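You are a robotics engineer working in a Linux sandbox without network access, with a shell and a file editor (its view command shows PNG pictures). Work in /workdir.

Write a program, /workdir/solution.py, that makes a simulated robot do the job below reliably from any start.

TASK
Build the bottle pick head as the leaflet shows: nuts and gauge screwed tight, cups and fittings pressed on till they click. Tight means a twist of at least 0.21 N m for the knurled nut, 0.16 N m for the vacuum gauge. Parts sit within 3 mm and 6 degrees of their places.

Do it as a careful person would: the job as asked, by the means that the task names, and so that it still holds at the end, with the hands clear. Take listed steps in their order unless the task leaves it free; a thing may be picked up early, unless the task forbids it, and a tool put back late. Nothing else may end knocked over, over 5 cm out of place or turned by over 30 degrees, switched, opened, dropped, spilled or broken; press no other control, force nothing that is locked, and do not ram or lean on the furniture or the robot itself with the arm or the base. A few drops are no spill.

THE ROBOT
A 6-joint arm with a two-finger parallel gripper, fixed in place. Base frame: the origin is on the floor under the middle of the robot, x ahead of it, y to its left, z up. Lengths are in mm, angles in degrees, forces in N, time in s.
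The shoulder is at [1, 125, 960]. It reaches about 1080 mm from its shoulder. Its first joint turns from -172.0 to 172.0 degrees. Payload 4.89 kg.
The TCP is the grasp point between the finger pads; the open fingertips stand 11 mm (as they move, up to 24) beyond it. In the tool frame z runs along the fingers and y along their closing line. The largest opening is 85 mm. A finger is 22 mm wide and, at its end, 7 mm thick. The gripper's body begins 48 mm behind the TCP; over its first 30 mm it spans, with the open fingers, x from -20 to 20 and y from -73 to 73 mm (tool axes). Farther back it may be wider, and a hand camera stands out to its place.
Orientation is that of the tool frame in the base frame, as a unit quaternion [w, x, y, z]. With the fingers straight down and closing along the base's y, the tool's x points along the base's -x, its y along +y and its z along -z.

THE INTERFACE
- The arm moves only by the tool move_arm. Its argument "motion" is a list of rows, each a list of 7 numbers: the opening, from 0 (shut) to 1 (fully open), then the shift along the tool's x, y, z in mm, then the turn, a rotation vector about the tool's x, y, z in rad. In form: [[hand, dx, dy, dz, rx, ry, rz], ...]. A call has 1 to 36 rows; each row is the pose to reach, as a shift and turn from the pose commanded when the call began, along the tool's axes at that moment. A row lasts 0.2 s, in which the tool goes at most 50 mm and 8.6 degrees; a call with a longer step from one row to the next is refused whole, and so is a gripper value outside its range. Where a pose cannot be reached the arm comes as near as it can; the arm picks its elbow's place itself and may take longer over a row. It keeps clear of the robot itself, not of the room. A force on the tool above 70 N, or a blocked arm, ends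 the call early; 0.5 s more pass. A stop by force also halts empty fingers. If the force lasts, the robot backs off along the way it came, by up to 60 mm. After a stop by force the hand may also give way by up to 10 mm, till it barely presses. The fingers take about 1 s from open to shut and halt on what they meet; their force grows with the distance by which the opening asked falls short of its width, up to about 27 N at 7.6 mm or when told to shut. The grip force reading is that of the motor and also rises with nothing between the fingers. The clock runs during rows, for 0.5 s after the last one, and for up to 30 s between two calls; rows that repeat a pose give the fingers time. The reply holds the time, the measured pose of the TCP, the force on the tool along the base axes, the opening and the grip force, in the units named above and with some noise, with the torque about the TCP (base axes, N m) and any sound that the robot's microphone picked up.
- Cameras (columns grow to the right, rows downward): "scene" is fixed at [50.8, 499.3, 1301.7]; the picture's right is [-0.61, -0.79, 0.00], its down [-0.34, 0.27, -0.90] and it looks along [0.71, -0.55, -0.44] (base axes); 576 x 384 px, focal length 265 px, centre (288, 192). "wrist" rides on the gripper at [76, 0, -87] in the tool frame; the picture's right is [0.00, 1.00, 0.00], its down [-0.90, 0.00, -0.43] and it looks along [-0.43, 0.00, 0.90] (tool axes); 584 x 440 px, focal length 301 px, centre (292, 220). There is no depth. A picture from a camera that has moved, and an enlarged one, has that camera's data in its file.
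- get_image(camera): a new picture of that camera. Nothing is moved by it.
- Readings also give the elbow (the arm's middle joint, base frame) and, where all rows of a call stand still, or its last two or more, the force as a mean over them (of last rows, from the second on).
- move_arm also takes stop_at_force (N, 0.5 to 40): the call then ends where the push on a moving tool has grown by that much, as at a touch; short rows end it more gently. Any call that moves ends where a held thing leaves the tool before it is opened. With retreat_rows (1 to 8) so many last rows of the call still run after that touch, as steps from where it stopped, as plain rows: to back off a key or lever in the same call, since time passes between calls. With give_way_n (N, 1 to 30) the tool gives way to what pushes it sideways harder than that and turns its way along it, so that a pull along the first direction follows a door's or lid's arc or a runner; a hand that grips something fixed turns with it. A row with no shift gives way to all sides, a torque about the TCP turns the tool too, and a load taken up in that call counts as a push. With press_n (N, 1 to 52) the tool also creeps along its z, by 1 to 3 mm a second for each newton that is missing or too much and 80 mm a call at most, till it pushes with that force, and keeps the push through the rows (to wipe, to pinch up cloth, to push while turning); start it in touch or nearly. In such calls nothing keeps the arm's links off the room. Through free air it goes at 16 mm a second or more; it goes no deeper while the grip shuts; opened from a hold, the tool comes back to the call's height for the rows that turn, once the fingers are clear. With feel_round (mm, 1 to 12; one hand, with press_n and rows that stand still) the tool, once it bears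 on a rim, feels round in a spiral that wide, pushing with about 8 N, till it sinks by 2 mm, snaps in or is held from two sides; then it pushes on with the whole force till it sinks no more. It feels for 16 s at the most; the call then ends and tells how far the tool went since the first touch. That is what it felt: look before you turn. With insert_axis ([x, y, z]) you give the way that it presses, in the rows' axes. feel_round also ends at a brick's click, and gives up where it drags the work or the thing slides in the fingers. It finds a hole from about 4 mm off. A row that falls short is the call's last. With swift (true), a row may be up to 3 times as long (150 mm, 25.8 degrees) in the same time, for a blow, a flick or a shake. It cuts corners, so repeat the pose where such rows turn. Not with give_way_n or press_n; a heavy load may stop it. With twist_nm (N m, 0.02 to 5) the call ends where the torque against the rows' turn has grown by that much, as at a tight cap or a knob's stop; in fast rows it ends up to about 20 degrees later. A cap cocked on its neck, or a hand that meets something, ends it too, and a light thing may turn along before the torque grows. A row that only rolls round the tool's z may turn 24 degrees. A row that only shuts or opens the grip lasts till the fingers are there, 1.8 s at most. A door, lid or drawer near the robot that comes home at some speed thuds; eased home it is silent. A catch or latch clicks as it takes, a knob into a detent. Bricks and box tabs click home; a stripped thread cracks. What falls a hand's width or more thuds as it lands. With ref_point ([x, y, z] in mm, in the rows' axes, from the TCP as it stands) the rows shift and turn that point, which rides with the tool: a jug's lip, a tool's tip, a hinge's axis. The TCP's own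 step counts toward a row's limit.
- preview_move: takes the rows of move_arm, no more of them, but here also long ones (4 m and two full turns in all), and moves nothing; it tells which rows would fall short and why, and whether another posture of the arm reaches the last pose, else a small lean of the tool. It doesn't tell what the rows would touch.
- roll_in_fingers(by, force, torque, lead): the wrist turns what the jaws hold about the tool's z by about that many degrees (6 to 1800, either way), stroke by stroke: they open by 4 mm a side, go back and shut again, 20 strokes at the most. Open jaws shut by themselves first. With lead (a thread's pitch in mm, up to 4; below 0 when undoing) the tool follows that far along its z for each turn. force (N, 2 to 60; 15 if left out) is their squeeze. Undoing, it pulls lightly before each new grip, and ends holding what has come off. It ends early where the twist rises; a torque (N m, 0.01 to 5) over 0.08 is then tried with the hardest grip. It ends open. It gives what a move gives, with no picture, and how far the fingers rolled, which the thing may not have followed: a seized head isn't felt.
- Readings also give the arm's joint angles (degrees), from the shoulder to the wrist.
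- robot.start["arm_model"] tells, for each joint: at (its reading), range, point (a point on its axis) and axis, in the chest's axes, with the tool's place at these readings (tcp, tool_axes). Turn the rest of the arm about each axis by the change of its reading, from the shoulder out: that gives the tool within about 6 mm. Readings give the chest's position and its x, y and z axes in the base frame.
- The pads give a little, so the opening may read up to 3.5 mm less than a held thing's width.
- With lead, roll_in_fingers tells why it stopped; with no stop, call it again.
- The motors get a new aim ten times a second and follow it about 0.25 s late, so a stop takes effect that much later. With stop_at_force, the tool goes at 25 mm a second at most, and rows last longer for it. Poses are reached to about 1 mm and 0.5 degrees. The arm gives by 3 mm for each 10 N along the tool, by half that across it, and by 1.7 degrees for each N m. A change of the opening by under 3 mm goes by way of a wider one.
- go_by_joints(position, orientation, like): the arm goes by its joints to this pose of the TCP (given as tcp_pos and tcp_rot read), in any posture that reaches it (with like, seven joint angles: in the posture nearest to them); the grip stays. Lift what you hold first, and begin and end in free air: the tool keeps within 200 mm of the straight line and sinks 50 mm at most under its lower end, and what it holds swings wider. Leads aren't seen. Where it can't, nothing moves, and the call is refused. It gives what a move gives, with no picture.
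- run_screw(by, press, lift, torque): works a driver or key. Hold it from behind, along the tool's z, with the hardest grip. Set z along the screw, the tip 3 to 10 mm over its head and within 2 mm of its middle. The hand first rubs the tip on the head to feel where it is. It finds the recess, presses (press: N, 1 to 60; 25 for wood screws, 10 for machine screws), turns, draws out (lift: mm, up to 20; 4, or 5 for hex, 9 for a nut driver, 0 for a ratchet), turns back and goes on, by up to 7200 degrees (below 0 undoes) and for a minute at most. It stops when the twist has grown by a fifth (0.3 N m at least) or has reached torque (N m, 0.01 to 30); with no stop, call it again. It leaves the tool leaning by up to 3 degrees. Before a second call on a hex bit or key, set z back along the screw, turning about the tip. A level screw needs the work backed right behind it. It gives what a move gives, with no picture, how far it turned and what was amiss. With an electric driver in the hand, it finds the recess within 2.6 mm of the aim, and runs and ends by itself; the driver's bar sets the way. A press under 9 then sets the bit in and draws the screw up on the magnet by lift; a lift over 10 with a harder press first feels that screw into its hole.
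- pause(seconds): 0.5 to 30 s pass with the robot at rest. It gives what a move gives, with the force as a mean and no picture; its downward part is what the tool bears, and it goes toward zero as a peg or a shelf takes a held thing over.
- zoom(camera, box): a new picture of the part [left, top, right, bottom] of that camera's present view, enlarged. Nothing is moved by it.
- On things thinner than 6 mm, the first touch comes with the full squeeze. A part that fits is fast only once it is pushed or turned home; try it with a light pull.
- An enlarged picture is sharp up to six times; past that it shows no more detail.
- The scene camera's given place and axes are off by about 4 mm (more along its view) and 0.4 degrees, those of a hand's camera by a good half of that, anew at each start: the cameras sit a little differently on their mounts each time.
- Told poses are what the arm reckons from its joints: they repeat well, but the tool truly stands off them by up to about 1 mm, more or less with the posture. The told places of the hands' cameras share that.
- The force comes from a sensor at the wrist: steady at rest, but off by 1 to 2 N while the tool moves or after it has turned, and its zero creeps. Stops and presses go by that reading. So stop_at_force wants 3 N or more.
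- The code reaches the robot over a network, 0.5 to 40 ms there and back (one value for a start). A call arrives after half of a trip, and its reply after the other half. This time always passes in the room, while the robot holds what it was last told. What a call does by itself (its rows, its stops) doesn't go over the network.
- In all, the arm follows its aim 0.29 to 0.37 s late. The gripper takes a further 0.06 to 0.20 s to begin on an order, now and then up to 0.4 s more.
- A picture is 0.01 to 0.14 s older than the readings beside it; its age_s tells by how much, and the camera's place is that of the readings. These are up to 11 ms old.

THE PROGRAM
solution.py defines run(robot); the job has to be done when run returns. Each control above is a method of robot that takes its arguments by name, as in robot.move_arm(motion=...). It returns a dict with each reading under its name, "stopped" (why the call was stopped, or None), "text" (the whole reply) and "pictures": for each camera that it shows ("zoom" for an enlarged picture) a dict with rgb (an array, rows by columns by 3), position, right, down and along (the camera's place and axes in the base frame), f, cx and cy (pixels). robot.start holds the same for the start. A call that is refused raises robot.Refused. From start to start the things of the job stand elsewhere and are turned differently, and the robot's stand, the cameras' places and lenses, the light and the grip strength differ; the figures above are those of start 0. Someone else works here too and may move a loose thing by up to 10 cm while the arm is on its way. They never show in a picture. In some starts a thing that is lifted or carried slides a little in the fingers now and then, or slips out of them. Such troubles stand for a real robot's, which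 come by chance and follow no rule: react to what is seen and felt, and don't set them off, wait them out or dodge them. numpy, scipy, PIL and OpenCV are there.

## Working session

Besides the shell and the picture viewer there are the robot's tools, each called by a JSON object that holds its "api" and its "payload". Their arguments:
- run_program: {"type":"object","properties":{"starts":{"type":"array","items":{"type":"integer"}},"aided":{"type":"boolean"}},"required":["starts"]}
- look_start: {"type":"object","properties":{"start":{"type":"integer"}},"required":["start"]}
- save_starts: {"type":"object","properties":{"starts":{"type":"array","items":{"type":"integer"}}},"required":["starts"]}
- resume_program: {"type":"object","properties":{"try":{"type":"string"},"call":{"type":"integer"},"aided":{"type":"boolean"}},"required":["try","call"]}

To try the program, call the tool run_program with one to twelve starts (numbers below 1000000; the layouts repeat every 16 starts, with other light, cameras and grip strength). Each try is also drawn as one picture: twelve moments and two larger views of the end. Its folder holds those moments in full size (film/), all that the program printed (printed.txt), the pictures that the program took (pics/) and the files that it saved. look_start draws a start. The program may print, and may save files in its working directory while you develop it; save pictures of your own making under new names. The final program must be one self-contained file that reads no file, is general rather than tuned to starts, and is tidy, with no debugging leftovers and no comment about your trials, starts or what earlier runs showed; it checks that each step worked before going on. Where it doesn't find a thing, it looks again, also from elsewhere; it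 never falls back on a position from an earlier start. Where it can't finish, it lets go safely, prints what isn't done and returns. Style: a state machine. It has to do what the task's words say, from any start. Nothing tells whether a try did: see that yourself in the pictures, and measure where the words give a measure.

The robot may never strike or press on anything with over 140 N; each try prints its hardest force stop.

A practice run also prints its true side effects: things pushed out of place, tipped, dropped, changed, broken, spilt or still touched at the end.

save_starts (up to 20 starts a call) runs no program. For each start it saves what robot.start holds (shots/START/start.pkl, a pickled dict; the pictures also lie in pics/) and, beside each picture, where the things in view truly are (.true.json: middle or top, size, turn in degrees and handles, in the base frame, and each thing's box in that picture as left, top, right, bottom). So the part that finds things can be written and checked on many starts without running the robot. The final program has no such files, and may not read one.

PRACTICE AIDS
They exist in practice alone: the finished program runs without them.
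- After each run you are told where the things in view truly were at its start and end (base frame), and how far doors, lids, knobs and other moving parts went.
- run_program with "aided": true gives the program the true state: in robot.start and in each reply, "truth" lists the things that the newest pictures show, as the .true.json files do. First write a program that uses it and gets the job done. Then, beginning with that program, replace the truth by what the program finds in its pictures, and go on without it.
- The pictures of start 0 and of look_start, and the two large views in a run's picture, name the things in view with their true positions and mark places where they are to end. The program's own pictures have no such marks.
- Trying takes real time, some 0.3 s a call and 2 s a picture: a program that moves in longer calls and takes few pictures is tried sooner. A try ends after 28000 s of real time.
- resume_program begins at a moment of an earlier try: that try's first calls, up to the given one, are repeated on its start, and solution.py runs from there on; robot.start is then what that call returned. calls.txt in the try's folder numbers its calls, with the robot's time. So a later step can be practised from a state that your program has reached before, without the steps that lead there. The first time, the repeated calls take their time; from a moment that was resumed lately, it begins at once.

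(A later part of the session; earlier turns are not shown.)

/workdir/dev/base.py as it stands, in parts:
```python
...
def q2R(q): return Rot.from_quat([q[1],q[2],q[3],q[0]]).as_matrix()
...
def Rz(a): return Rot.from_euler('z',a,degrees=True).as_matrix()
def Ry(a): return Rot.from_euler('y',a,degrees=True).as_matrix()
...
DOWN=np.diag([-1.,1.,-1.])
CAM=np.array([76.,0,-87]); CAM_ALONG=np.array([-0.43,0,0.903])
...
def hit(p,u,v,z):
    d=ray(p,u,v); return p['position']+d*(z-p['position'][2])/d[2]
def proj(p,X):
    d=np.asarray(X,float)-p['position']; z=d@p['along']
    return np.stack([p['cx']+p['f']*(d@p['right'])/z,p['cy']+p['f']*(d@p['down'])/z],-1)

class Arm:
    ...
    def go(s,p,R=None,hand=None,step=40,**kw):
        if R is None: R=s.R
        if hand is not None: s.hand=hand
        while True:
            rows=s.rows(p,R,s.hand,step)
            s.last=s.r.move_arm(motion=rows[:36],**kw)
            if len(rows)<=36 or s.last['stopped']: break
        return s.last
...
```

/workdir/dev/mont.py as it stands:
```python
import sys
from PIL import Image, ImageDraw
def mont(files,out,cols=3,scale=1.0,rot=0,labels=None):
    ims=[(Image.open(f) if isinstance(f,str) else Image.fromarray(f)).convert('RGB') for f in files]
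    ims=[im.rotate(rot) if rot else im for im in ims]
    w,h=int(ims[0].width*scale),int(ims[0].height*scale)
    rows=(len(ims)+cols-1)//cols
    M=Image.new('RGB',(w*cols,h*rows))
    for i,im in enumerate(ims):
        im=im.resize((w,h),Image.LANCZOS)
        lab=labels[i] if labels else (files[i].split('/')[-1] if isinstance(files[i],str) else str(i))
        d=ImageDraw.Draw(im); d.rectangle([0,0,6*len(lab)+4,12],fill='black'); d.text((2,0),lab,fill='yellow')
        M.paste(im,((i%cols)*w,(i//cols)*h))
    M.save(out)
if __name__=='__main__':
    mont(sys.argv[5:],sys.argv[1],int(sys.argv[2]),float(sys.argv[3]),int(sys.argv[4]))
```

View /workdir/tmp/m.png

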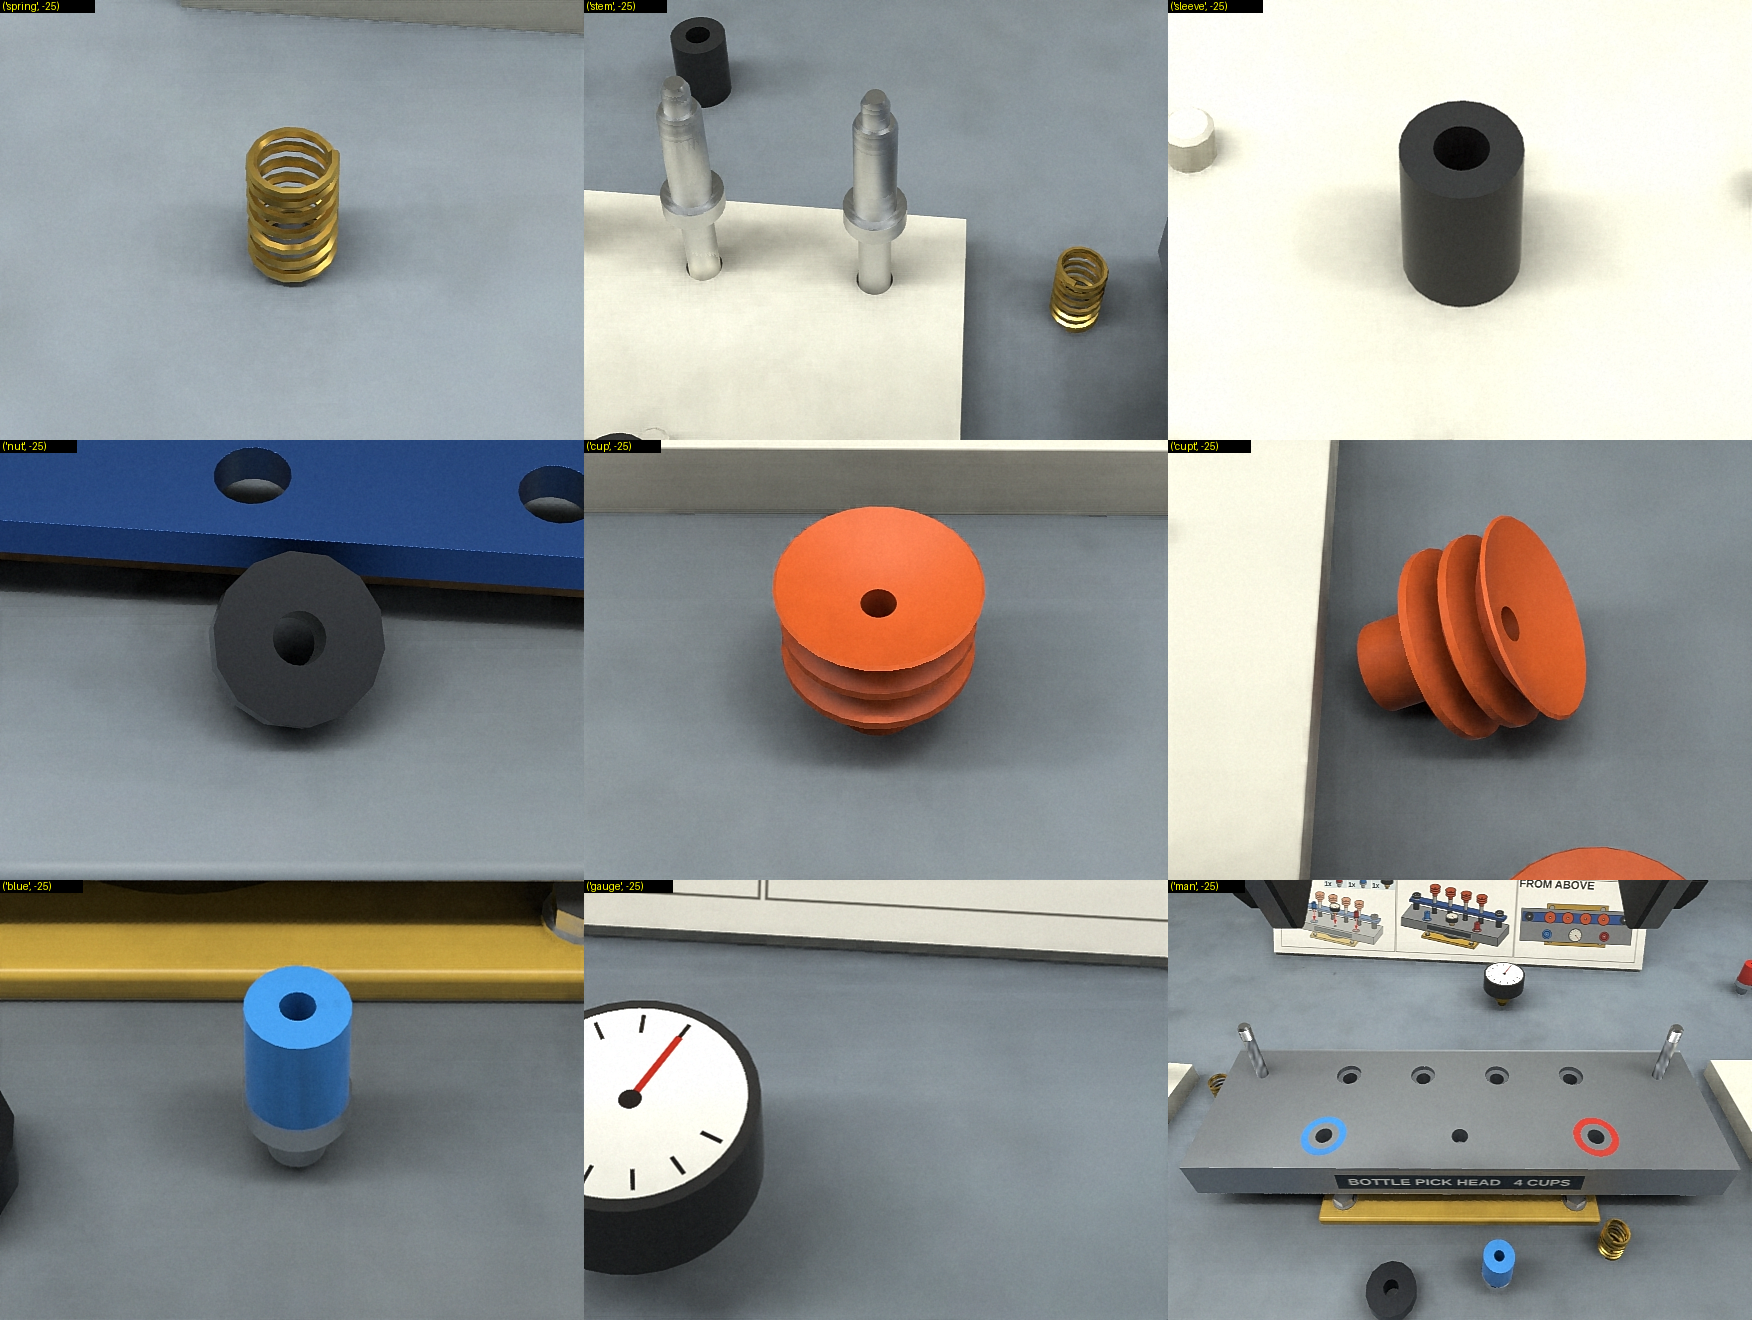

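View /workdir/tmp/m2.png

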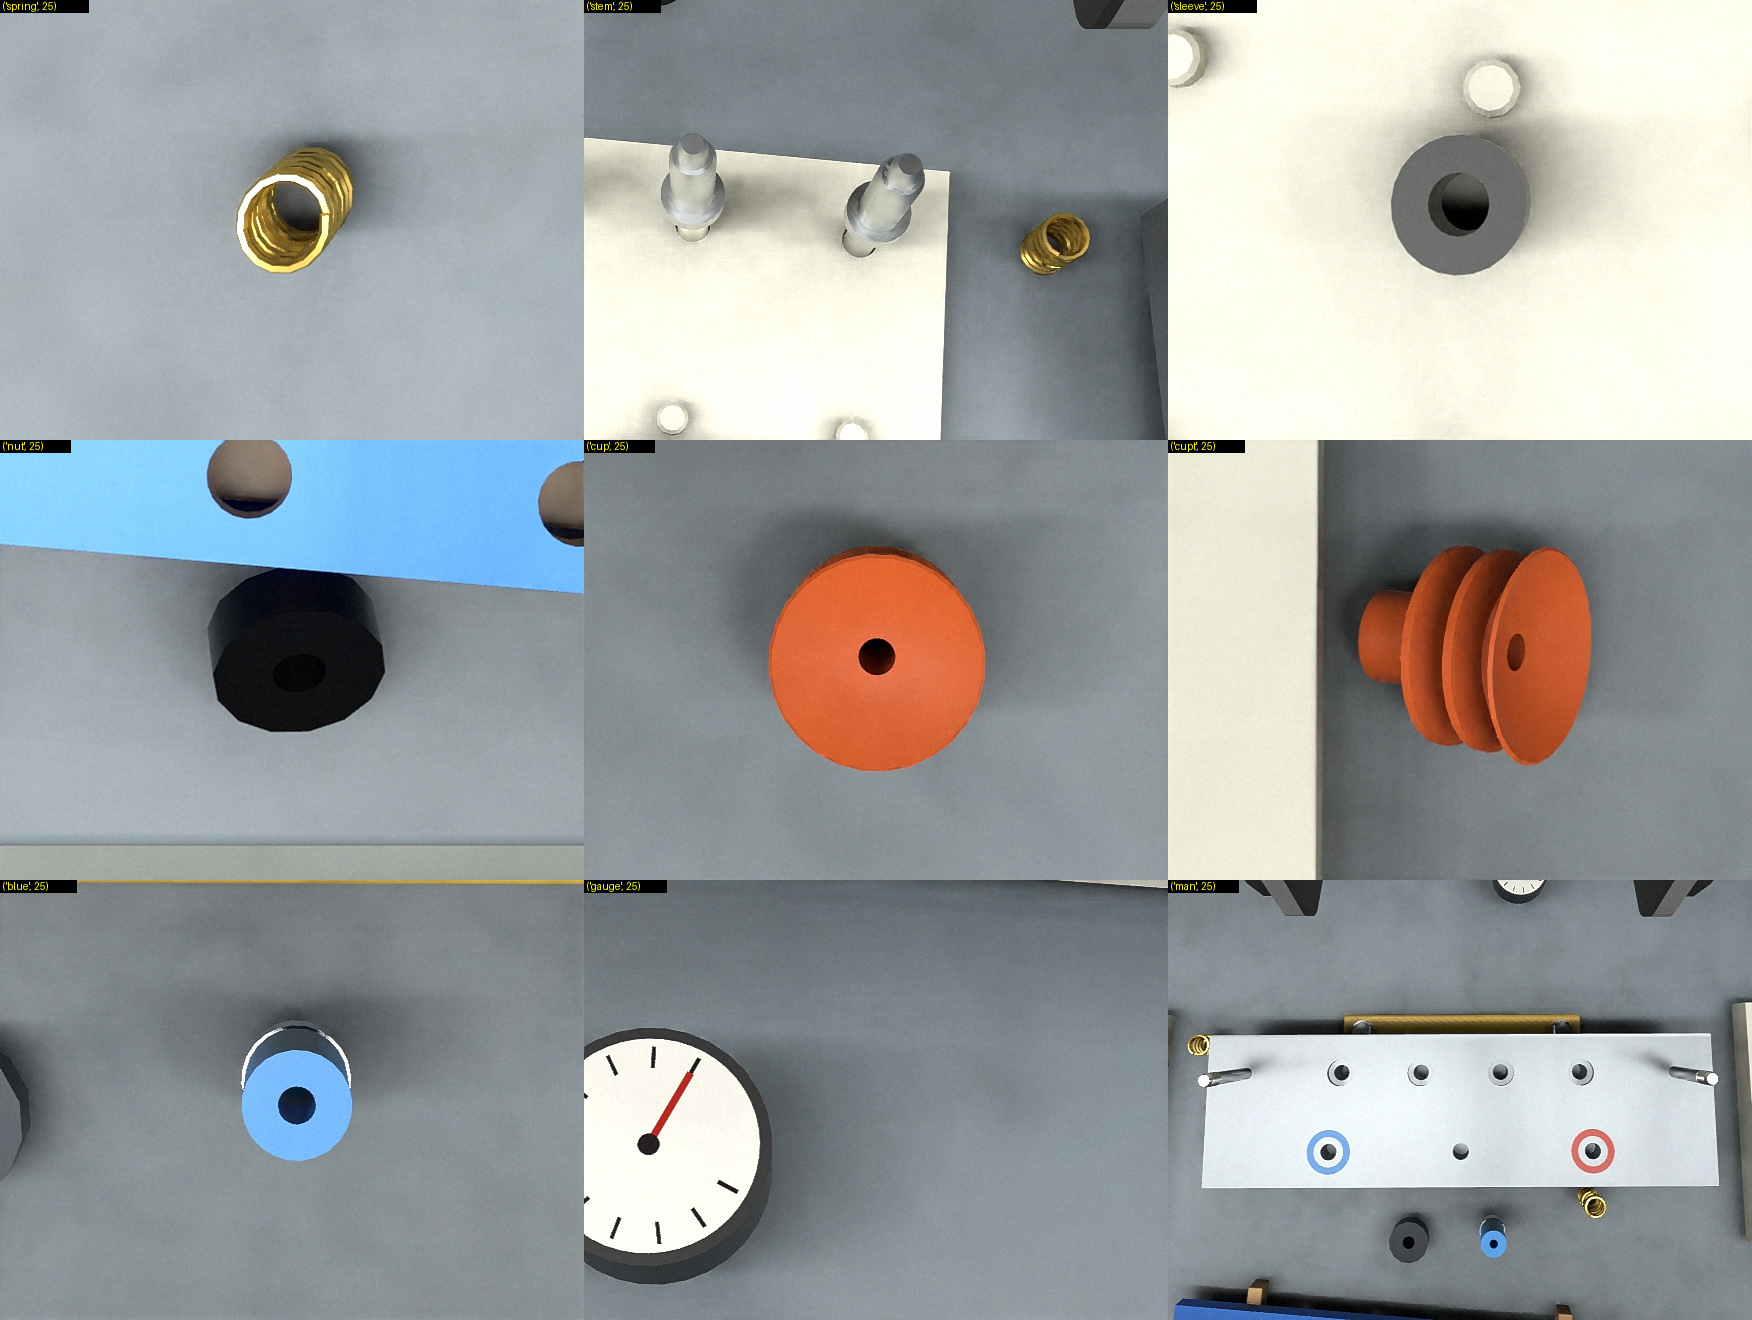

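{"api": "save_starts", "payload": {"starts": [16,17,32,33]}}

```text
shots/16: start.pkl, pics/000_scene.true.json, pics/000_wrist.true.json
shots/17: start.pkl, pics/000_scene.true.json, pics/000_wrist.true.json
shots/32: start.pkl, pics/000_scene.true.json, pics/000_wrist.true.json
shots/33: start.pkl, pics/000_scene.true.json, pics/000_wrist.true.json
```

```bash
cd /workdir && python3 -c "
import pickle,json
d=pickle.load(open('runs/003_start0/ex.pkl','rb'))
seen={}
for k,v in d.items():
    for t in v[2]:
        key=(t['name'],str(t.get('centre',t.get('top'))))
        if key not in seen:
            seen[key]=1
            if len(seen)>16: print(k,t)
for s in [0,16,32,1,17,33]:
    d=pickle.load(open(f'shots/{s}/start.pkl','rb'))
    print(s,d['tcp_pos'],d['pictures']['scene']['position'],d['pictures']['scene']['f'],d['pictures']['wrist']['f'],d['pictures']['wrist']['position']-d['tcp_pos'],d['pictures']['wrist']['along'])
    print([ (t['centre'],t['tilt']) for t in json.load(open(f'shots/{s}/pics/000_scene.true.json'))['things'] if t['name'] in ('suction cup','keeper bar')])
"
```

```text
('nut', 25) {'name': 'coil spring', 'centre': [675.0, 57.0, 752.0], 'size': [16.0, 16.0, 25.0], 'yaw': 145.0, 'tilt': 0, 'foot_top_z': [740.0, 765.0]}
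('cupt', 25) {'name': 'knurled nut', 'centre': [648.0, 188.0, 747.0], 'size': [28.0, 28.0, 14.0], 'yaw': -35.0, 'tilt': 0, 'foot_top_z': [740.0, 754.0]}
0 [481.6, 345.9, 1095.8] [  50.8  499.3 1301.7] 264.9 301.2 [-75.7   0.9  87.2] [ 4.301e-01 -4.000e-04 -9.028e-01]
[([583.0, 189.0, 756.0], 0), ([681.0, -302.0, 755.0], 0), ([746.0, -283.0, 754.0], 58), ([600.0, -193.0, 755.0], 0), ([840.0, -249.0, 755.0], 0)]
16 [528.5, -46.6, 1020.3] [ 220.8  649.8 1461.4] 246.6 301.2 [-77.1  -0.6  87.2] [ 4.321e-01 -2.000e-04 -9.018e-01]
[([583.0, 189.0, 756.0], 0), ([681.0, -302.0, 755.0], 0), ([746.0, -283.0, 754.0], 58), ([600.0, -193.0, 755.0], 0), ([840.0, -249.0, 755.0], 0)]
32 [394.7, 282.3, 1102.6] [ 400.7  649.7 1461.2] 214.9 301.2 [-75.5   0.8  87.2] [ 0.4301 -0.     -0.9028]
[([583.0, 189.0, 756.0], 0), ([681.0, -302.0, 755.0], 0), ([746.0, -283.0, 754.0], 58), ([600.0, -193.0, 755.0], 0), ([840.0, -249.0, 755.0], 0)]
1 [590.1, 122.1, 1079.8] [ 220.7  649.7 1301.3] 193.0 301.2 [-75.8   1.2  87.3] [ 4.302e-01 -4.000e-04 -9.028e-01]
[([629.0, 273.0, 756.0], 0), ([602.0, 163.0, 755.0], 0), ([689.0, 143.0, 755.0], 0), ([917.0, 251.0, 773.0], 0), ([1050.0, 298.0, 755.0], 180)]
17 [603.9, 65.2, 1087.0] [  50.8  500.3 1461.4] 210.1 301.2 [-75.3   0.9  87.1] [ 0.4304 -0.0024 -0.9026]
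[([629.0, 273.0, 756.0], 0), ([602.0, 163.0, 755.0], 0), ([689.0, 143.0, 755.0], 0), ([917.0, 251.0, 773.0], 0), ([1050.0, 298.0, 755.0], 180)]
33 [250.1, 427.1, 1111.7] [ 220.1  649.5 1461.1] 215.1 301.2 [-75.9   0.7  87.1] [ 4.293e-01  7.000e-04 -9.031e-01]
[([629.0, 273.0, 756.0], 0), ([602.0, 163.0, 755.0], 0), ([689.0, 143.0, 755.0], 0), ([917.0, 251.0, 773.0], 0), ([1050.0, 298.0, 755.0], 180)]
```

View /workdir/runs/003_start0/film.png

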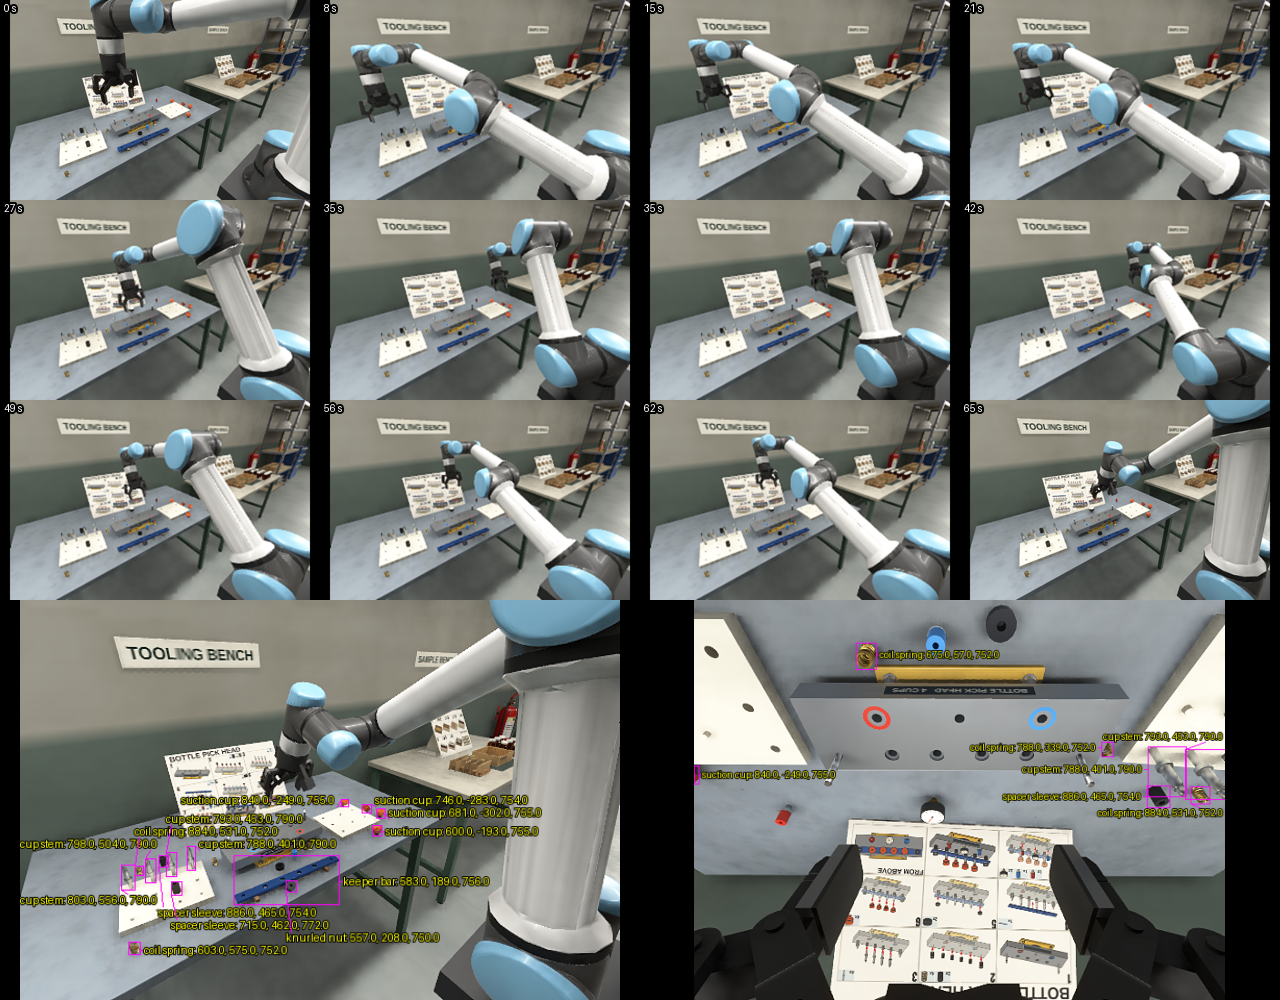

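```bash
cd /workdir && cat >> dev/base.py <<'EOF'

def ortho(p,z,origin,ax,ay,nx,ny,res):
    """top view on plane z: pixel (col,row) -> origin+ax*col*res+ay*row*res"""
    c,r=np.meshgrid(np.arange(nx),np.arange(ny))
    X=np.zeros((ny,nx,3)); X[...,:2]=np.asarray(origin)[:2]+c[...,None]*res*np.asarray(ax)[:2]+r[...,None]*res*np.asarray(ay)[:2]; X[...,2]=z
    d=(X-p['position'])@p['along']
    uv=proj(p,X).astype(np.float32); uv[d<30]=-10
    return cv2.remap(p['rgb'],uv[...,0],uv[...,1],cv2.INTER_LINEAR)
def find_bar(p):
    res=3; o=np.array([-1050.,-1050])
    im=ortho(p,760,o,[1,0],[0,1],700,700,res)
    h=cv2.cvtColor(im,cv2.COLOR_RGB2HSV)
    m=((h[...,0]>98)&(h[...,0]<122)&(h[...,1]>115)&(h[...,2]>45)).astype(np.uint8)
    m=cv2.morphologyEx(m,cv2.MORPH_CLOSE,np.ones((3,3),np.uint8))
    best=[]
    for ang in range(0,180,4):
        k=np.zeros((131,131),np.float32)
        yy,xx=np.mgrid[-65:66,-65:66]*res
        a=xx*np.cos(np.radians(ang))+yy*np.sin(np.radians(ang)); b=-xx*np.sin(np.radians(ang))+yy*np.cos(np.radians(ang))
        i=(abs(a)<160)&(abs(b)<14); e=(abs(a)<190)&(abs(b)<50)&~((abs(a)<170)&(abs(b)<24))
        k=(i/i.sum()-e/e.sum()).astype(np.float32)
        s=cv2.filter2D(m.astype(np.float32),-1,k)
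        j=np.unravel_index(s.argmax(),s.shape)
        best.append((s[j],ang,o+np.array(j[::-1])*res))
    return max(best,key=lambda b:b[0])
EOF
python3 -c "
exec(open('dev/base.py').read())
for s in list(range(18))+[32,33]:
    d=pickle.load(open(f'shots/{s}/start.pkl','rb'))
    t=time.time()
    p=d['pictures']['scene']
    tr=[ (t['centre'],t['yaw']%180) for t in json.load(open(f'shots/{s}/pics/000_scene.true.json'))['things'] if t['name'] in ('keeper bar',)]
    print(s,find_bar(p),tr,hit(p,p['cx'],p['cy'],760).round(),round(time.time()-t,1))
"
```

```text
0 (np.float32(0.984985), 84, array([588., 186.])) [([583.0, 189.0, 756.0], 85.0)] [ 932. -185.  760.] 2.1
1 (np.float32(0.84221107), 136, array([627., 270.])) [([629.0, 273.0, 756.0], 134.0)] [615. 458. 760.] 2.8
2 (np.float32(0.9809045), 136, array([264., 537.])) [([262.0, 542.0, 756.0], 136.0)] [179. 517. 760.] 1.9
3 (np.float32(0.8751249), 92, array([ 402., -300.])) [([405.0, -300.0, 756.0], 90.0)] [ 514. -878.  760.] 2.8
4 (np.float32(0.88911086), 88, array([552.,  48.])) [([555.0, 50.0, 756.0], 90.0)] [361. 134. 760.] 2.2
5 (np.float32(0.9080919), 88, array([504., 204.])) [([505.0, 200.0, 756.0], 90.0)] [692. 186. 760.] 2.1
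6 (np.float32(0.89010984), 88, array([558., 159.])) [([555.0, 150.0, 756.0], 90.0)] [705. -66. 760.] 2.0
7 (np.float32(0.8844221), 136, array([441., 423.])) [([428.0, 428.0, 756.0], 135.0)] [315. 368. 760.] 2.5
8 (np.float32(0.9110889), 88, array([612.,  21.])) [([611.0, 20.0, 756.0], 88.0)] [400. 177. 760.] 2.3
9 (np.float32(0.996997), 84, array([483., 288.])) [([482.0, 286.0, 756.0], 84.0)] [877. 316. 760.] 2.6
10 (np.float32(0.92145014), 48, array([ 357., -378.])) [([351.0, -370.0, 756.0], 47.0)] [ 535. -962.  760.] 2.0
11 (np.float32(0.95704293), 92, array([ 537., -414.])) [([530.0, -411.0, 756.0], 92.0)] [ 161. -248.  760.] 2.2
12 (np.float32(0.8768769), 96, array([576., 207.])) [([578.0, 209.0, 756.0], 96.0)] [712. 151. 760.] 2.0
13 (np.float32(0.99300694), 88, array([600., 126.])) [([596.0, 123.0, 756.0], 89.0)] [1012.  264.  760.] 2.5
14 (np.float32(0.91408587), 92, array([540.,  69.])) [([540.0, 59.0, 756.0], 90.0)] [674.  78. 760.] 1.8
15 (np.float32(0.9350649), 92, array([507., 150.])) [([505.0, 150.0, 756.0], 90.0)] [590. 105. 760.] 1.8
16 (np.float32(0.982983), 84, array([585., 189.])) [([583.0, 189.0, 756.0], 85.0)] [881. 473. 760.] 1.9
17 (np.float32(0.92160803), 136, array([633., 279.])) [([629.0, 273.0, 756.0], 134.0)] [716. 715. 760.] 2.2
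32 (np.float32(0.9069069), 84, array([588., 186.])) [([583.0, 189.0, 756.0], 85.0)] [883. 441. 760.] 2.3
33 (np.float32(0.8924623), 136, array([636., 267.])) [([629.0, 273.0, 756.0], 134.0)] [300. 340. 760.] 2.0
```

```bash
cd /workdir && cat >> dev/base.py <<'EOF'

BASE=np.array([60.,0,960])
LO=np.array([-170,-95,2,-66,-170,-175.]); HI=np.array([170,112,164,273,170,175.])
def ik(p,R):
    p=np.asarray(p,float); z=R[...,:,2]; x=R[...,:,0]
    W=p-242.2*z-BASE
    q1=np.arctan2(W[...,1],W[...,0])-np.arcsin(np.clip(134/np.hypot(W[...,0],W[...,1]),-1,1))
    u=np.stack([np.cos(q1),np.sin(q1),0*q1],-1); n=np.stack([-np.sin(q1),np.cos(q1),0*q1],-1)
    e=np.cross(z,n); e/=np.linalg.norm(e,axis=-1,keepdims=True)
    P=W-100*e; r=(P*u).sum(-1); h=P[...,2]
    c=(r*r+h*h-425**2-392**2)/(2*425*392)
    q4=np.arccos(np.clip(c,-1,1))
    q2=np.arctan2(r,h)-np.arctan2(392*np.sin(q4),425+392*np.cos(q4))
    q5=q2+q4+np.pi/2-np.arctan2((e*u).sum(-1),e[...,2])
    q6=np.arccos((z*n).sum(-1))
    q7=np.arctan2((np.cross(-e,x)*z).sum(-1),(-e*x).sum(-1))
    return np.degrees(np.stack([q1,q2,q4,q5,q6,q7],-1))
def reach(p,R):
    q=ik(p,R); return bool(q[2]>15 and np.all(q>LO+3) and np.all(q<HI-3))
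EOF
python3 -c "
exec(open('dev/base.py').read())
for s in [0,2,3,10]:
    d=pickle.load(open(f'shots/{s}/start.pkl','rb'))
    print(ik(d['tcp_pos'],q2R(d['tcp_rot'])).round(1),d['joint angles'], d['arm_model']['point'][0])
print(ik([816.3, 165.3, 1055.2],q2R([0.173, 0.042, 0.984, -0.008])).round(1),[3.2, 29.0, 0.0, 73.2, 121.8, 92.8, 7.7])
for s in list(range(18))+[32,33]:
    d=pickle.load(open(f'shots/{s}/start.pkl','rb'))
    print(abs(ik(d['tcp_pos'],q2R(d['tcp_rot']))-np.delete(d['joint angles'],2)).max().round(1),end=' ')
"
cat > dev/ex2.py <<'EOF'
def run(robot):
    a=Arm(robot)
    sc,ang,c=find_bar(robot.start['pictures']['scene'])
    yaw=ang-90
    if Rz(yaw)[:2,0]@(c-BASE[:2])<0: yaw+=180
    F=Rz(yaw); c=np.array([*c,740.])
    out=dict(yaw=yaw,c=c,views=[],truth=[])
    def view(u,v,h,roll,tilt):
        R=Rz(yaw+roll)@Ry(tilt)@DOWN
        P=c+F@[u,v,h]-R@CAM
        for k in range(30):
            if reach(P,R): break
            d=P-BASE; d[2]=0; P=P-10*d/np.linalg.norm(d)
        a.go(P,R)
        r=robot.get_image(camera='wrist')
        out['views'].append(r['pictures']['wrist']); out['truth']+=r.get('truth',[])
    view(0,0,480,0,0)
    for v in [-420,-210,0,210,420]: view(20,v,400,0,8)
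    for v in [380,130,-120,-370]: view(230,v,420,90,0)
    view(100,-300,420,0,0)
    for v in [-380,-130,120,370]: view(230,v,420,-90,0)
    pickle.dump(out,open('survey.pkl','wb'))
EOF
cat dev/base.py dev/ex2.py > solution.py
```

```text
[25.1  5.3 91.2 96.5 90.  25. ] [25.2, 5.3, 0.0, 91.3, 96.6, 90.0, 25.1] [60.0, 0.0, 0.0]
[ 92.6  -0.2 102.6 102.4  90.   92.6] [92.6, -0.2, 0.0, 102.6, 102.5, 90.0, 92.6] [60.0, 0.0, 0.0]
[-57.9  11.8  82.1  93.9  90.  -57.9] [-57.9, 11.8, 0.0, 82.1, 93.9, 90.0, -57.9] [60.0, 0.0, 0.0]
[-67.5 -13.8 115.  101.3  89.9 -67.6] [-67.5, -13.8, 0.0, 115.0, 101.3, 90.0, -67.5] [60.0, 0.0, 0.0]
[  3.3  28.9  73.3 122.   92.8   7.7] [3.2, 29.0, 0.0, 73.2, 121.8, 92.8, 7.7]
0.1 0.0 0.1 0.0 0.1 0.1 0.1 0.1 0.0 0.1 0.1 0.1 0.1 0.0 0.0 0.1 0.1 0.1 0.1 0.1 
```

{"api": "run_program", "payload": {"starts": [0,1,2,3,4,5,6,7], "aided": true}}

```text
start 0: the program ran to its end; ended at 41 s after 30 calls; force stops 0; side effects: none; picture: runs/005_start0/film.png
truly, at the start (base frame, mm): coil spring middle [603.0, 575.0, 752.0], turned -80.0 degrees; cup stem middle [803.0, 556.0, 790.0], turned -5.0 degrees; coil spring middle [788.0, 339.0, 752.0], turned 152.0 degrees; cup stem middle [798.0, 504.0, 790.0], turned -5.0 degrees; coil spring middle [884.0, 531.0, 752.0], turned 141.0 degrees; cup stem middle [793.0, 453.0, 790.0], turned -5.0 degrees; coil spring middle [675.0, 57.0, 752.0], turned 145.0 degrees; cup stem middle [788.0, 401.0, 790.0], turned -5.0 degrees; spacer sleeve middle [886.0, 465.0, 754.0], turned -27.0 degrees; spacer sleeve middle [715.0, 462.0, 772.0], turned 118.0 degrees; keeper bar middle [583.0, 189.0, 756.0], turned -95.0 degrees; suction cup middle [681.0, -302.0, 755.0], turned 72.0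 degrees; suction cup middle [746.0, -283.0, 754.0], turned -23.0 degrees; suction cup middle [600.0, -193.0, 755.0], turned -8.0 degrees; suction cup middle [840.0, -249.0, 755.0], turned 38.0 degrees; knurled nut middle [557.0, 208.0, 750.0], turned 120.0 degrees
truly, at the end (base frame, mm): coil spring middle [603.0, 575.0, 752.0], turned -80.0 degrees; cup stem middle [803.0, 556.0, 790.0], turned -5.0 degrees; coil spring middle [788.0, 339.0, 752.0], turned 152.0 degrees; cup stem middle [798.0, 504.0, 790.0], turned -5.0 degrees; coil spring middle [884.0, 531.0, 752.0], turned 141.0 degrees; cup stem middle [793.0, 453.0, 790.0], turned -5.0 degrees; coil spring middle [675.0, 57.0, 752.0], turned 145.0 degrees; cup stem middle [788.0, 401.0, 790.0], turned -5.0 degrees; spacer sleeve middle [886.0, 465.0, 754.0], turned -27.0 degrees; spacer sleeve middle [715.0, 462.0, 772.0], turned 118.0 degrees; keeper bar middle [583.0, 189.0, 756.0], turned -95.0 degrees; suction cup middle [600.0, -193.0, 755.0], turned -8.0 degrees; knurled nut middle [557.0, 208.0, 750.0], turned 120.0 degrees; blue air fitting middle [656.0, 129.0, 758.0], turned 95.0 degrees; knurled nut middle [648.0, 188.0, 747.0], turned -35.0 degrees; red air fitting middle [932.0, -147.0, 758.0], turned -73.0 degrees

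start 1: the program ran to its end; ended at 41 s after 30 calls; force stops 0; side effects: none; picture: runs/005_start1/film.png
truly, at the start (base frame, mm): coil spring middle [563.0, 670.0, 752.0], turned -4.0 degrees; cup stem middle [471.0, 685.0, 790.0], turned 40.0 degrees; coil spring middle [479.0, 542.0, 770.0], turned 111.0 degrees; cup stem middle [505.0, 646.0, 790.0], turned 40.0 degrees; cup stem middle [538.0, 606.0, 790.0], turned 40.0 degrees; coil spring middle [427.0, 583.0, 770.0], turned 154.0 degrees; cup stem middle [571.0, 566.0, 790.0], turned 40.0 degrees; spacer sleeve middle [542.0, 507.0, 772.0], turned 98.0 degrees; spacer sleeve middle [556.0, 364.0, 774.0], turned -65.0 degrees; keeper bar middle [629.0, 273.0, 756.0], turned -46.0 degrees; suction cup middle [602.0, 163.0, 755.0], turned 60.0 degrees; suction cup middle [689.0, 143.0, 755.0], turned -63.0 degrees; suction cup middle [917.0, 251.0, 773.0], turned -114.0 degrees; suction cup middle [1050.0, 298.0, 755.0], turned -119.0 degrees; knurled nut middle [419.0, 352.0, 747.0], turned 171.0 degrees; blue air fitting middle [856.0, 2.0, 758.0], turned 113.0 degrees
truly, at the end (base frame, mm): coil spring middle [563.0, 670.0, 752.0], turned -4.0 degrees; cup stem middle [471.0, 685.0, 790.0], turned 40.0 degrees; coil spring middle [479.0, 542.0, 770.0], turned 111.0 degrees; cup stem middle [505.0, 646.0, 790.0], turned 40.0 degrees; cup stem middle [538.0, 606.0, 790.0], turned 40.0 degrees; coil spring middle [427.0, 583.0, 770.0], turned 154.0 degrees; cup stem middle [571.0, 566.0, 790.0], turned 40.0 degrees; spacer sleeve middle [542.0, 507.0, 772.0], turned 98.0 degrees; spacer sleeve middle [556.0, 364.0, 774.0], turned -65.0 degrees; keeper bar middle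 [629.0, 273.0, 756.0], turned -46.0 degrees; suction cup middle [602.0, 163.0, 755.0], turned 60.0 degrees; suction cup middle [689.0, 143.0, 755.0], turned -63.0 degrees; suction cup middle [917.0, 251.0, 773.0], turned -114.0 degrees; suction cup middle [1050.0, 298.0, 755.0], turned -119.0 degrees; knurled nut middle [419.0, 352.0, 747.0], turned 171.0 degrees; blue air fitting middle [856.0, 2.0, 758.0], turned 113.0 degrees

start 2: the program ran to its end; ended at 41 s after 30 calls; force stops 0; side effects: none; picture: runs/005_start2/film.png
truly, at the start (base frame, mm): coil spring middle [122.0, 649.0, 748.0], turned 67.0 degrees; cup stem middle [137.0, 936.0, 790.0], turned 45.0 degrees; coil spring middle [30.0, 713.0, 752.0], turned -175.0 degrees; cup stem middle [174.0, 900.0, 790.0], turned 45.0 degrees; coil spring middle [398.0, 730.0, 752.0], turned 19.0 degrees; cup stem middle [211.0, 863.0, 790.0], turned 45.0 degrees; coil spring middle [236.0, 950.0, 752.0], turned -116.0 degrees; cup stem middle [247.0, 826.0, 790.0], turned 45.0 degrees; spacer sleeve middle [1.0, 945.0, 754.0], turned 10.0 degrees; spacer sleeve middle [38.0, 986.0, 754.0], turned 3.0 degrees; keeper bar middle [262.0, 542.0, 756.0], turned -44.0 degrees; suction cup middle [303.0, 403.0, 755.0], turned -110.0 degrees; suction cup middle [702.0, 361.0, 755.0], turned -47.0 degrees; suction cup middle [455.0, 293.0, 755.0], turned -37.0 degrees; suction cup middle [397.0, 382.0, 755.0], turned -122.0 degrees; knurled nut middle [-38.0, 860.0, 747.0], turned -147.0 degrees
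truly, at the end (base frame, mm): coil spring middle [122.0, 649.0, 748.0], turned 67.0 degrees; cup stem middle [137.0, 936.0, 790.0], turned 45.0 degrees; coil spring middle [30.0, 713.0, 752.0], turned -175.0 degrees; cup stem middle [174.0, 900.0, 790.0], turned 45.0 degrees; coil spring middle [398.0, 730.0, 752.0], turned 19.0 degrees; cup stem middle [211.0, 863.0, 790.0], turned 45.0 degrees; coil spring middle [236.0, 950.0, 752.0], turned -116.0 degrees; cup stem middle [247.0, 826.0, 790.0], turned 45.0 degrees; spacer sleeve middle [38.0, 986.0, 754.0], turned 3.0 degrees; keeper bar middle [262.0, 542.0, 756.0], turned -44.0 degrees; suction cup middle [303.0, 403.0, 755.0], turned -110.0 degrees; suction cup middle [702.0, 361.0, 755.0], turned -47.0 degrees; suction cup middle [455.0, 293.0, 755.0], turned -37.0 degrees; suction cup middle [397.0, 382.0, 755.0], turned -122.0 degrees; blue air fitting middle [383.0, 509.0, 758.0], turned 83.0 degrees; knurled nut middle [242.0, 606.0, 753.0], turned 138.0 degrees

start 3: the program ran to its end; ended at 37 s after 30 calls; force stops 0; side effects: none; picture: runs/005_start3/film.png
truly, at the start (base frame, mm): coil spring middle [479.0, -143.0, 752.0], turned 71.0 degrees; cup stem middle [590.0, 88.0, 790.0], turned 0.0 degrees; coil spring middle [361.0, -211.0, 752.0], turned -78.0 degrees; cup stem middle [590.0, 36.0, 790.0], turned 0.0 degrees; coil spring middle [539.0, -114.0, 752.0], turned -120.0 degrees; cup stem middle [590.0, -16.0, 790.0], turned 0.0 degrees; coil spring middle [636.0, 89.0, 752.0], turned 13.0 degrees; cup stem middle [590.0, -68.0, 790.0], turned 0.0 degrees; spacer sleeve middle [612.0, 150.0, 754.0], turned -142.0 degrees; spacer sleeve middle [391.0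, -92.0, 754.0], turned -89.0 degrees; keeper bar middle [405.0, -300.0, 756.0], turned -90.0 degrees; suction cup middle [447.0, -431.0, 755.0], turned -157.0 degrees; suction cup middle [343.0, -499.0, 755.0], turned 117.0 degrees; suction cup middle [620.0, -749.0, 755.0], turned 120.0 degrees; suction cup middle [498.0, -517.0, 773.0], turned -102.0 degrees; knurled nut middle [460.0, 101.0, 765.0], turned -161.0 degrees
truly, at the end (base frame, mm): coil spring middle [479.0, -143.0, 752.0], turned 71.0 degrees; cup stem middle [590.0, 88.0, 790.0], turned 0.0 degrees; coil spring middle [361.0, -211.0, 752.0], turned -78.0 degrees; cup stem middle [590.0, 36.0, 790.0], turned 0.0 degrees; coil spring middle [539.0, -114.0, 752.0], turned -120.0 degrees; cup stem middle [590.0, -16.0, 790.0], turned 0.0 degrees; coil spring middle [636.0, 89.0, 752.0], turned 13.0 degrees; cup stem middle [590.0, -68.0, 790.0], turned 0.0 degrees; spacer sleeve middle [612.0, 150.0, 754.0], turned -142.0 degrees; spacer sleeve middle [391.0, -92.0, 754.0], turned -89.0 degrees; keeper bar middle [405.0, -300.0, 756.0], turned -90.0 degrees; suction cup middle [447.0, -431.0, 755.0], turned -157.0 degrees; suction cup middle [343.0, -499.0, 755.0], turned 117.0 degrees; suction cup middle [498.0, -517.0, 773.0], turned -102.0 degrees; knurled nut middle [460.0, 101.0, 765.0], turned -161.0 degrees; blue air fitting middle [644.0, -496.0, 758.0], turned 79.0 degrees

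start 4: the program ran to its end; ended at 42 s after 30 calls; force stops 0; side effects: none; picture: runs/005_start4/film.png
truly, at the start (base frame, mm): coil spring middle [707.0, 504.0, 752.0], turned 61.0 degrees; cup stem middle [715.0, 438.0, 790.0], turned 10.0 degrees; coil spring middle [806.0, 413.0, 752.0], turned 162.0 degrees; cup stem middle [724.0, 387.0, 790.0], turned 10.0 degrees; cup stem middle [733.0, 335.0, 790.0], turned 10.0 degrees; coil spring middle [588.0, 134.0, 748.0], turned -87.0 degrees; cup stem middle [742.0, 284.0, 790.0], turned 10.0 degrees; spacer sleeve middle [830.0, 313.0, 754.0], turned -136.0 degrees; spacer sleeve middle [554.0, 504.0, 754.0], turned -145.0 degrees; keeper bar middle [555.0, 50.0, 756.0], turned -90.0 degrees; suction cup middle [575.0, -136.0, 756.0], turned 37.0 degrees; suction cup middle [610.0, 38.0, 755.0], turned 121.0 degrees; suction cup middle [696.0, -331.0, 773.0], turned 156.0 degrees; suction cup middle [818.0, -184.0, 755.0], turned -151.0 degrees; knurled nut middle [533.0, 442.0, 747.0], turned -142.0 degrees; blue air fitting middle [563.0, -283.0, 758.0], turned -43.0 degrees
truly, at the end (base frame, mm): cup stem middle [715.0, 438.0, 790.0], turned 10.0 degrees; coil spring middle [806.0, 413.0, 752.0], turned 162.0 degrees; cup stem middle [724.0, 387.0, 790.0], turned 10.0 degrees; coil spring middle [778.0, 269.0, 752.0], turned 84.0 degrees; cup stem middle [733.0, 335.0, 790.0], turned 10.0 degrees; coil spring middle [588.0, 134.0, 748.0], turned -87.0 degrees; cup stem middle [742.0, 284.0, 790.0], turned 10.0 degrees; spacer sleeve middle [830.0, 313.0, 754.0], turned -136.0 degrees; keeper bar middle [555.0, 50.0, 756.0], turned -90.0 degrees; suction cup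 middle [575.0, -136.0, 756.0], turned 37.0 degrees; suction cup middle [610.0, 38.0, 755.0], turned 121.0 degrees; suction cup middle [696.0, -331.0, 773.0], turned 156.0 degrees; suction cup middle [818.0, -184.0, 755.0], turned -151.0 degrees; knurled nut middle [533.0, 442.0, 747.0], turned -142.0 degrees; blue air fitting middle [563.0, -283.0, 758.0], turned -43.0 degrees; knurled nut middle [809.0, 11.0, 747.0], turned 118.0 degrees

start 5: the program ran to its end; ended at 39 s after 30 calls; force stops 0; side effects: none; picture: runs/005_start5/film.png
truly, at the start (base frame, mm): coil spring middle [783.0, 453.0, 752.0], turned -122.0 degrees; cup stem middle [723.0, 527.0, 790.0], turned -3.0 degrees; coil spring middle [659.0, 511.0, 770.0], turned 24.0 degrees; cup stem middle [720.0, 475.0, 790.0], turned -3.0 degrees; coil spring middle [534.0, 555.0, 752.0], turned 0.0 degrees; cup stem middle [717.0, 423.0, 790.0], turned -3.0 degrees; coil spring middle [462.0, 512.0, 752.0], turned 76.0 degrees; cup stem middle [715.0, 371.0, 790.0], turned -3.0 degrees; spacer sleeve middle [458.0, 367.0, 754.0], turned -15.0 degrees; spacer sleeve middle [649.0, 638.0, 754.0], turned 92.0 degrees; keeper bar middle [505.0, 200.0, 756.0], turned -90.0 degrees; suction cup middle [567.0, 149.0, 755.0], turned 168.0 degrees; suction cup middle [543.0, -83.0, 773.0], turned -150.0 degrees; suction cup middle [710.0, -113.0, 773.0], turned -55.0 degrees; suction cup middle [522.0, 15.0, 755.0], turned -117.0 degrees; knurled nut middle [786.0, 499.0, 747.0], turned 58.0 degrees
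truly, at the end (base frame, mm): coil spring middle [783.0, 453.0, 752.0], turned -122.0 degrees; cup stem middle [723.0, 527.0, 790.0], turned -3.0 degrees; coil spring middle [659.0, 511.0, 770.0], turned 24.0 degrees; cup stem middle [720.0, 475.0, 790.0], turned -3.0 degrees; coil spring middle [534.0, 555.0, 752.0], turned 0.0 degrees; cup stem middle [717.0, 423.0, 790.0], turned -3.0 degrees; coil spring middle [462.0, 512.0, 752.0], turned 76.0 degrees; cup stem middle [715.0, 371.0, 790.0], turned -3.0 degrees; spacer sleeve middle [458.0, 367.0, 754.0], turned -15.0 degrees; spacer sleeve middle [649.0, 638.0, 754.0], turned 92.0 degrees; keeper bar middle [505.0, 200.0, 756.0], turned -90.0 degrees; suction cup middle [567.0, 149.0, 755.0], turned 168.0 degrees; suction cup middle [543.0, -83.0, 773.0], turned -150.0 degrees; suction cup middle [710.0, -113.0, 773.0], turned -55.0 degrees; suction cup middle [522.0, 15.0, 755.0], turned -117.0 degrees; knurled nut middle [786.0, 499.0, 747.0], turned 58.0 degrees

start 6: the program ran to its end; ended at 37 s after 30 calls; force stops 0; side effects: none; picture: runs/005_start6/film.png
truly, at the start (base frame, mm): cup stem middle [740.0, 538.0, 790.0], turned 0.0 degrees; cup stem middle [740.0, 486.0, 790.0], turned 0.0 degrees; coil spring middle [514.0, 392.0, 752.0], turned 112.0 degrees; cup stem middle [740.0, 434.0, 790.0], turned 0.0 degrees; coil spring middle [781.0, 408.0, 752.0], turned -6.0 degrees; cup stem middle [740.0, 382.0, 790.0], turned 0.0 degrees; spacer sleeve middle [634.0, 501.0, 772.0], turned 13.0 degrees; spacer sleeve middle [569.0, 602.0, 754.0], turned 105.0 degrees; keeper bar middle [555.0, 150.0, 756.0], turned -90.0 degrees; suction cup middle [531.0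, -106.0, 755.0], turned 73.0 degrees; suction cup middle [551.0, -173.0, 755.0], turned 155.0 degrees; suction cup middle [731.0, -29.0, 756.0], turned -3.0 degrees; suction cup middle [776.0, 105.0, 755.0], turned 134.0 degrees; knurled nut middle [491.0, 208.0, 747.0], turned 121.0 degrees; blue air fitting middle [612.0, 191.0, 758.0], turned -176.0 degrees; red air fitting middle [793.0, -31.0, 758.0], turned 39.0 degrees
truly, at the end (base frame, mm): coil spring middle [658.0, 589.0, 752.0], turned -171.0 degrees; cup stem middle [740.0, 538.0, 790.0], turned 0.0 degrees; coil spring middle [515.0, 481.0, 752.0], turned -49.0 degrees; cup stem middle [740.0, 486.0, 790.0], turned 0.0 degrees; coil spring middle [514.0, 392.0, 752.0], turned 112.0 degrees; cup stem middle [740.0, 434.0, 790.0], turned 0.0 degrees; coil spring middle [781.0, 408.0, 752.0], turned -6.0 degrees; cup stem middle [740.0, 382.0, 790.0], turned 0.0 degrees; spacer sleeve middle [634.0, 501.0, 772.0], turned 13.0 degrees; spacer sleeve middle [569.0, 602.0, 754.0], turned 105.0 degrees; keeper bar middle [555.0, 150.0, 756.0], turned -90.0 degrees; suction cup middle [531.0, -106.0, 755.0], turned 73.0 degrees; suction cup middle [551.0, -173.0, 755.0], turned 155.0 degrees; suction cup middle [731.0, -29.0, 756.0], turned -3.0 degrees; suction cup middle [776.0, 105.0, 755.0], turned 134.0 degrees; knurled nut middle [491.0, 208.0, 747.0], turned 121.0 degrees

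start 7: the program ran to its end; ended at 41 s after 30 calls; force stops 0; side effects: none; picture: runs/005_start7/film.png
truly, at the start (base frame, mm): cup stem middle [280.0, 834.0, 790.0], turned 40.0 degrees; coil spring middle [313.0, 891.0, 752.0], turned 46.0 degrees; cup stem middle [313.0, 794.0, 790.0], turned 40.0 degrees; cup stem middle [346.0, 754.0, 790.0], turned 40.0 degrees; cup stem middle [380.0, 714.0, 790.0], turned 40.0 degrees; spacer sleeve middle [456.0, 709.0, 754.0], turned -74.0 degrees; spacer sleeve middle [412.0, 680.0, 754.0], turned -33.0 degrees; keeper bar middle [428.0, 428.0, 756.0], turned -45.0 degrees; suction cup middle [797.0, 438.0, 755.0], turned 164.0 degrees; suction cup middle [661.0, 275.0, 773.0], turned 130.0 degrees; suction cup middle [585.0, 323.0, 755.0], turned -153.0 degrees; suction cup middle [646.0, 168.0, 755.0], turned 53.0 degrees; knurled nut middle [317.0, 668.0, 765.0], turned -98.0 degrees; blue air fitting middle [716.0, 462.0, 758.0], turned -148.0 degrees; knurled nut middle [432.0, 781.0, 747.0], turned -30.0 degrees; red air fitting middle [513.0, 275.0, 758.0], turned -178.0 degrees
truly, at the end (base frame, mm): coil spring middle [274.0, 528.0, 752.0], turned 61.0 degrees; cup stem middle [280.0, 834.0, 790.0], turned 40.0 degrees; coil spring middle [313.0, 891.0, 752.0], turned 46.0 degrees; cup stem middle [313.0, 794.0, 790.0], turned 40.0 degrees; coil spring middle [559.0, 586.0, 760.0], turned 109.0 degrees; cup stem middle [346.0, 754.0, 790.0], turned 40.0 degrees; coil spring middle [219.0, 555.0, 752.0], turned -42.0 degrees; cup stem middle [380.0, 714.0, 790.0], turned 40.0 degrees; spacer sleeve middle [456.0, 709.0, 754.0], turned -74.0 degrees; spacer sleeve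 middle [412.0, 680.0, 754.0], turned -33.0 degrees; keeper bar middle [428.0, 428.0, 756.0], turned -45.0 degrees; suction cup middle [797.0, 438.0, 755.0], turned 164.0 degrees; suction cup middle [661.0, 275.0, 773.0], turned 130.0 degrees; suction cup middle [585.0, 323.0, 755.0], turned -153.0 degrees; suction cup middle [646.0, 168.0, 755.0], turned 53.0 degrees; knurled nut middle [317.0, 668.0, 765.0], turned -98.0 degrees
```

```bash
df -h /workdir | tail -1
```

```text
/dev/vda        252G  1.6G   80G   2% /
```

```bash
cd /workdir && cat > dev/sv.py <<'EOF'
exec(open('dev/base.py').read())
import sys; sys.path.insert(0,'dev')
from mont import mont
from PIL import Image
def mosaic(d,z=750,res=1.0,idx=None):
    F=Rz(d['yaw']); c=d['c']
    o=c+F@[480,560,0]; nx,ny=int(1120/res),int(600/res)
    cc,rr=np.meshgrid(np.arange(nx),np.arange(ny))
    X=o+cc[...,None]*res*(-F[:,1])+rr[...,None]*res*(-F[:,0]); X[...,2]=z
    best=np.full((ny,nx),1e9); out=np.zeros((ny,nx,3),np.uint8)
    for i,p in enumerate(d['views']):
        if idx and i not in idx: continue
        im=ortho(p,z,o,-F[:,1],-F[:,0],nx,ny,res)
        uv=proj(p,X); u,v=uv[...,0],uv[...,1]
        ok=(u>2)&(u<581)&(v>2)&((v<262)|((u>195)&(u<385)&(v<415)))
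        dist=np.linalg.norm((X-p['position'])[...,:2],axis=-1)+1e9*(~ok)
        m=dist<best; out[m]=im[m]; best[m]=dist[m]
    return out
if __name__=='__main__':
    ims=[mosaic(pickle.load(open(f,'rb'))) for f in sys.argv[2:]]
    mont(ims,sys.argv[1],2,0.85,0,sys.argv[2:])
EOF
python3 dev/sv.py tmp/m.png runs/005_start{0,1,2,3,4,5,6,7}/survey.pkl
```

```text
(no output)
```

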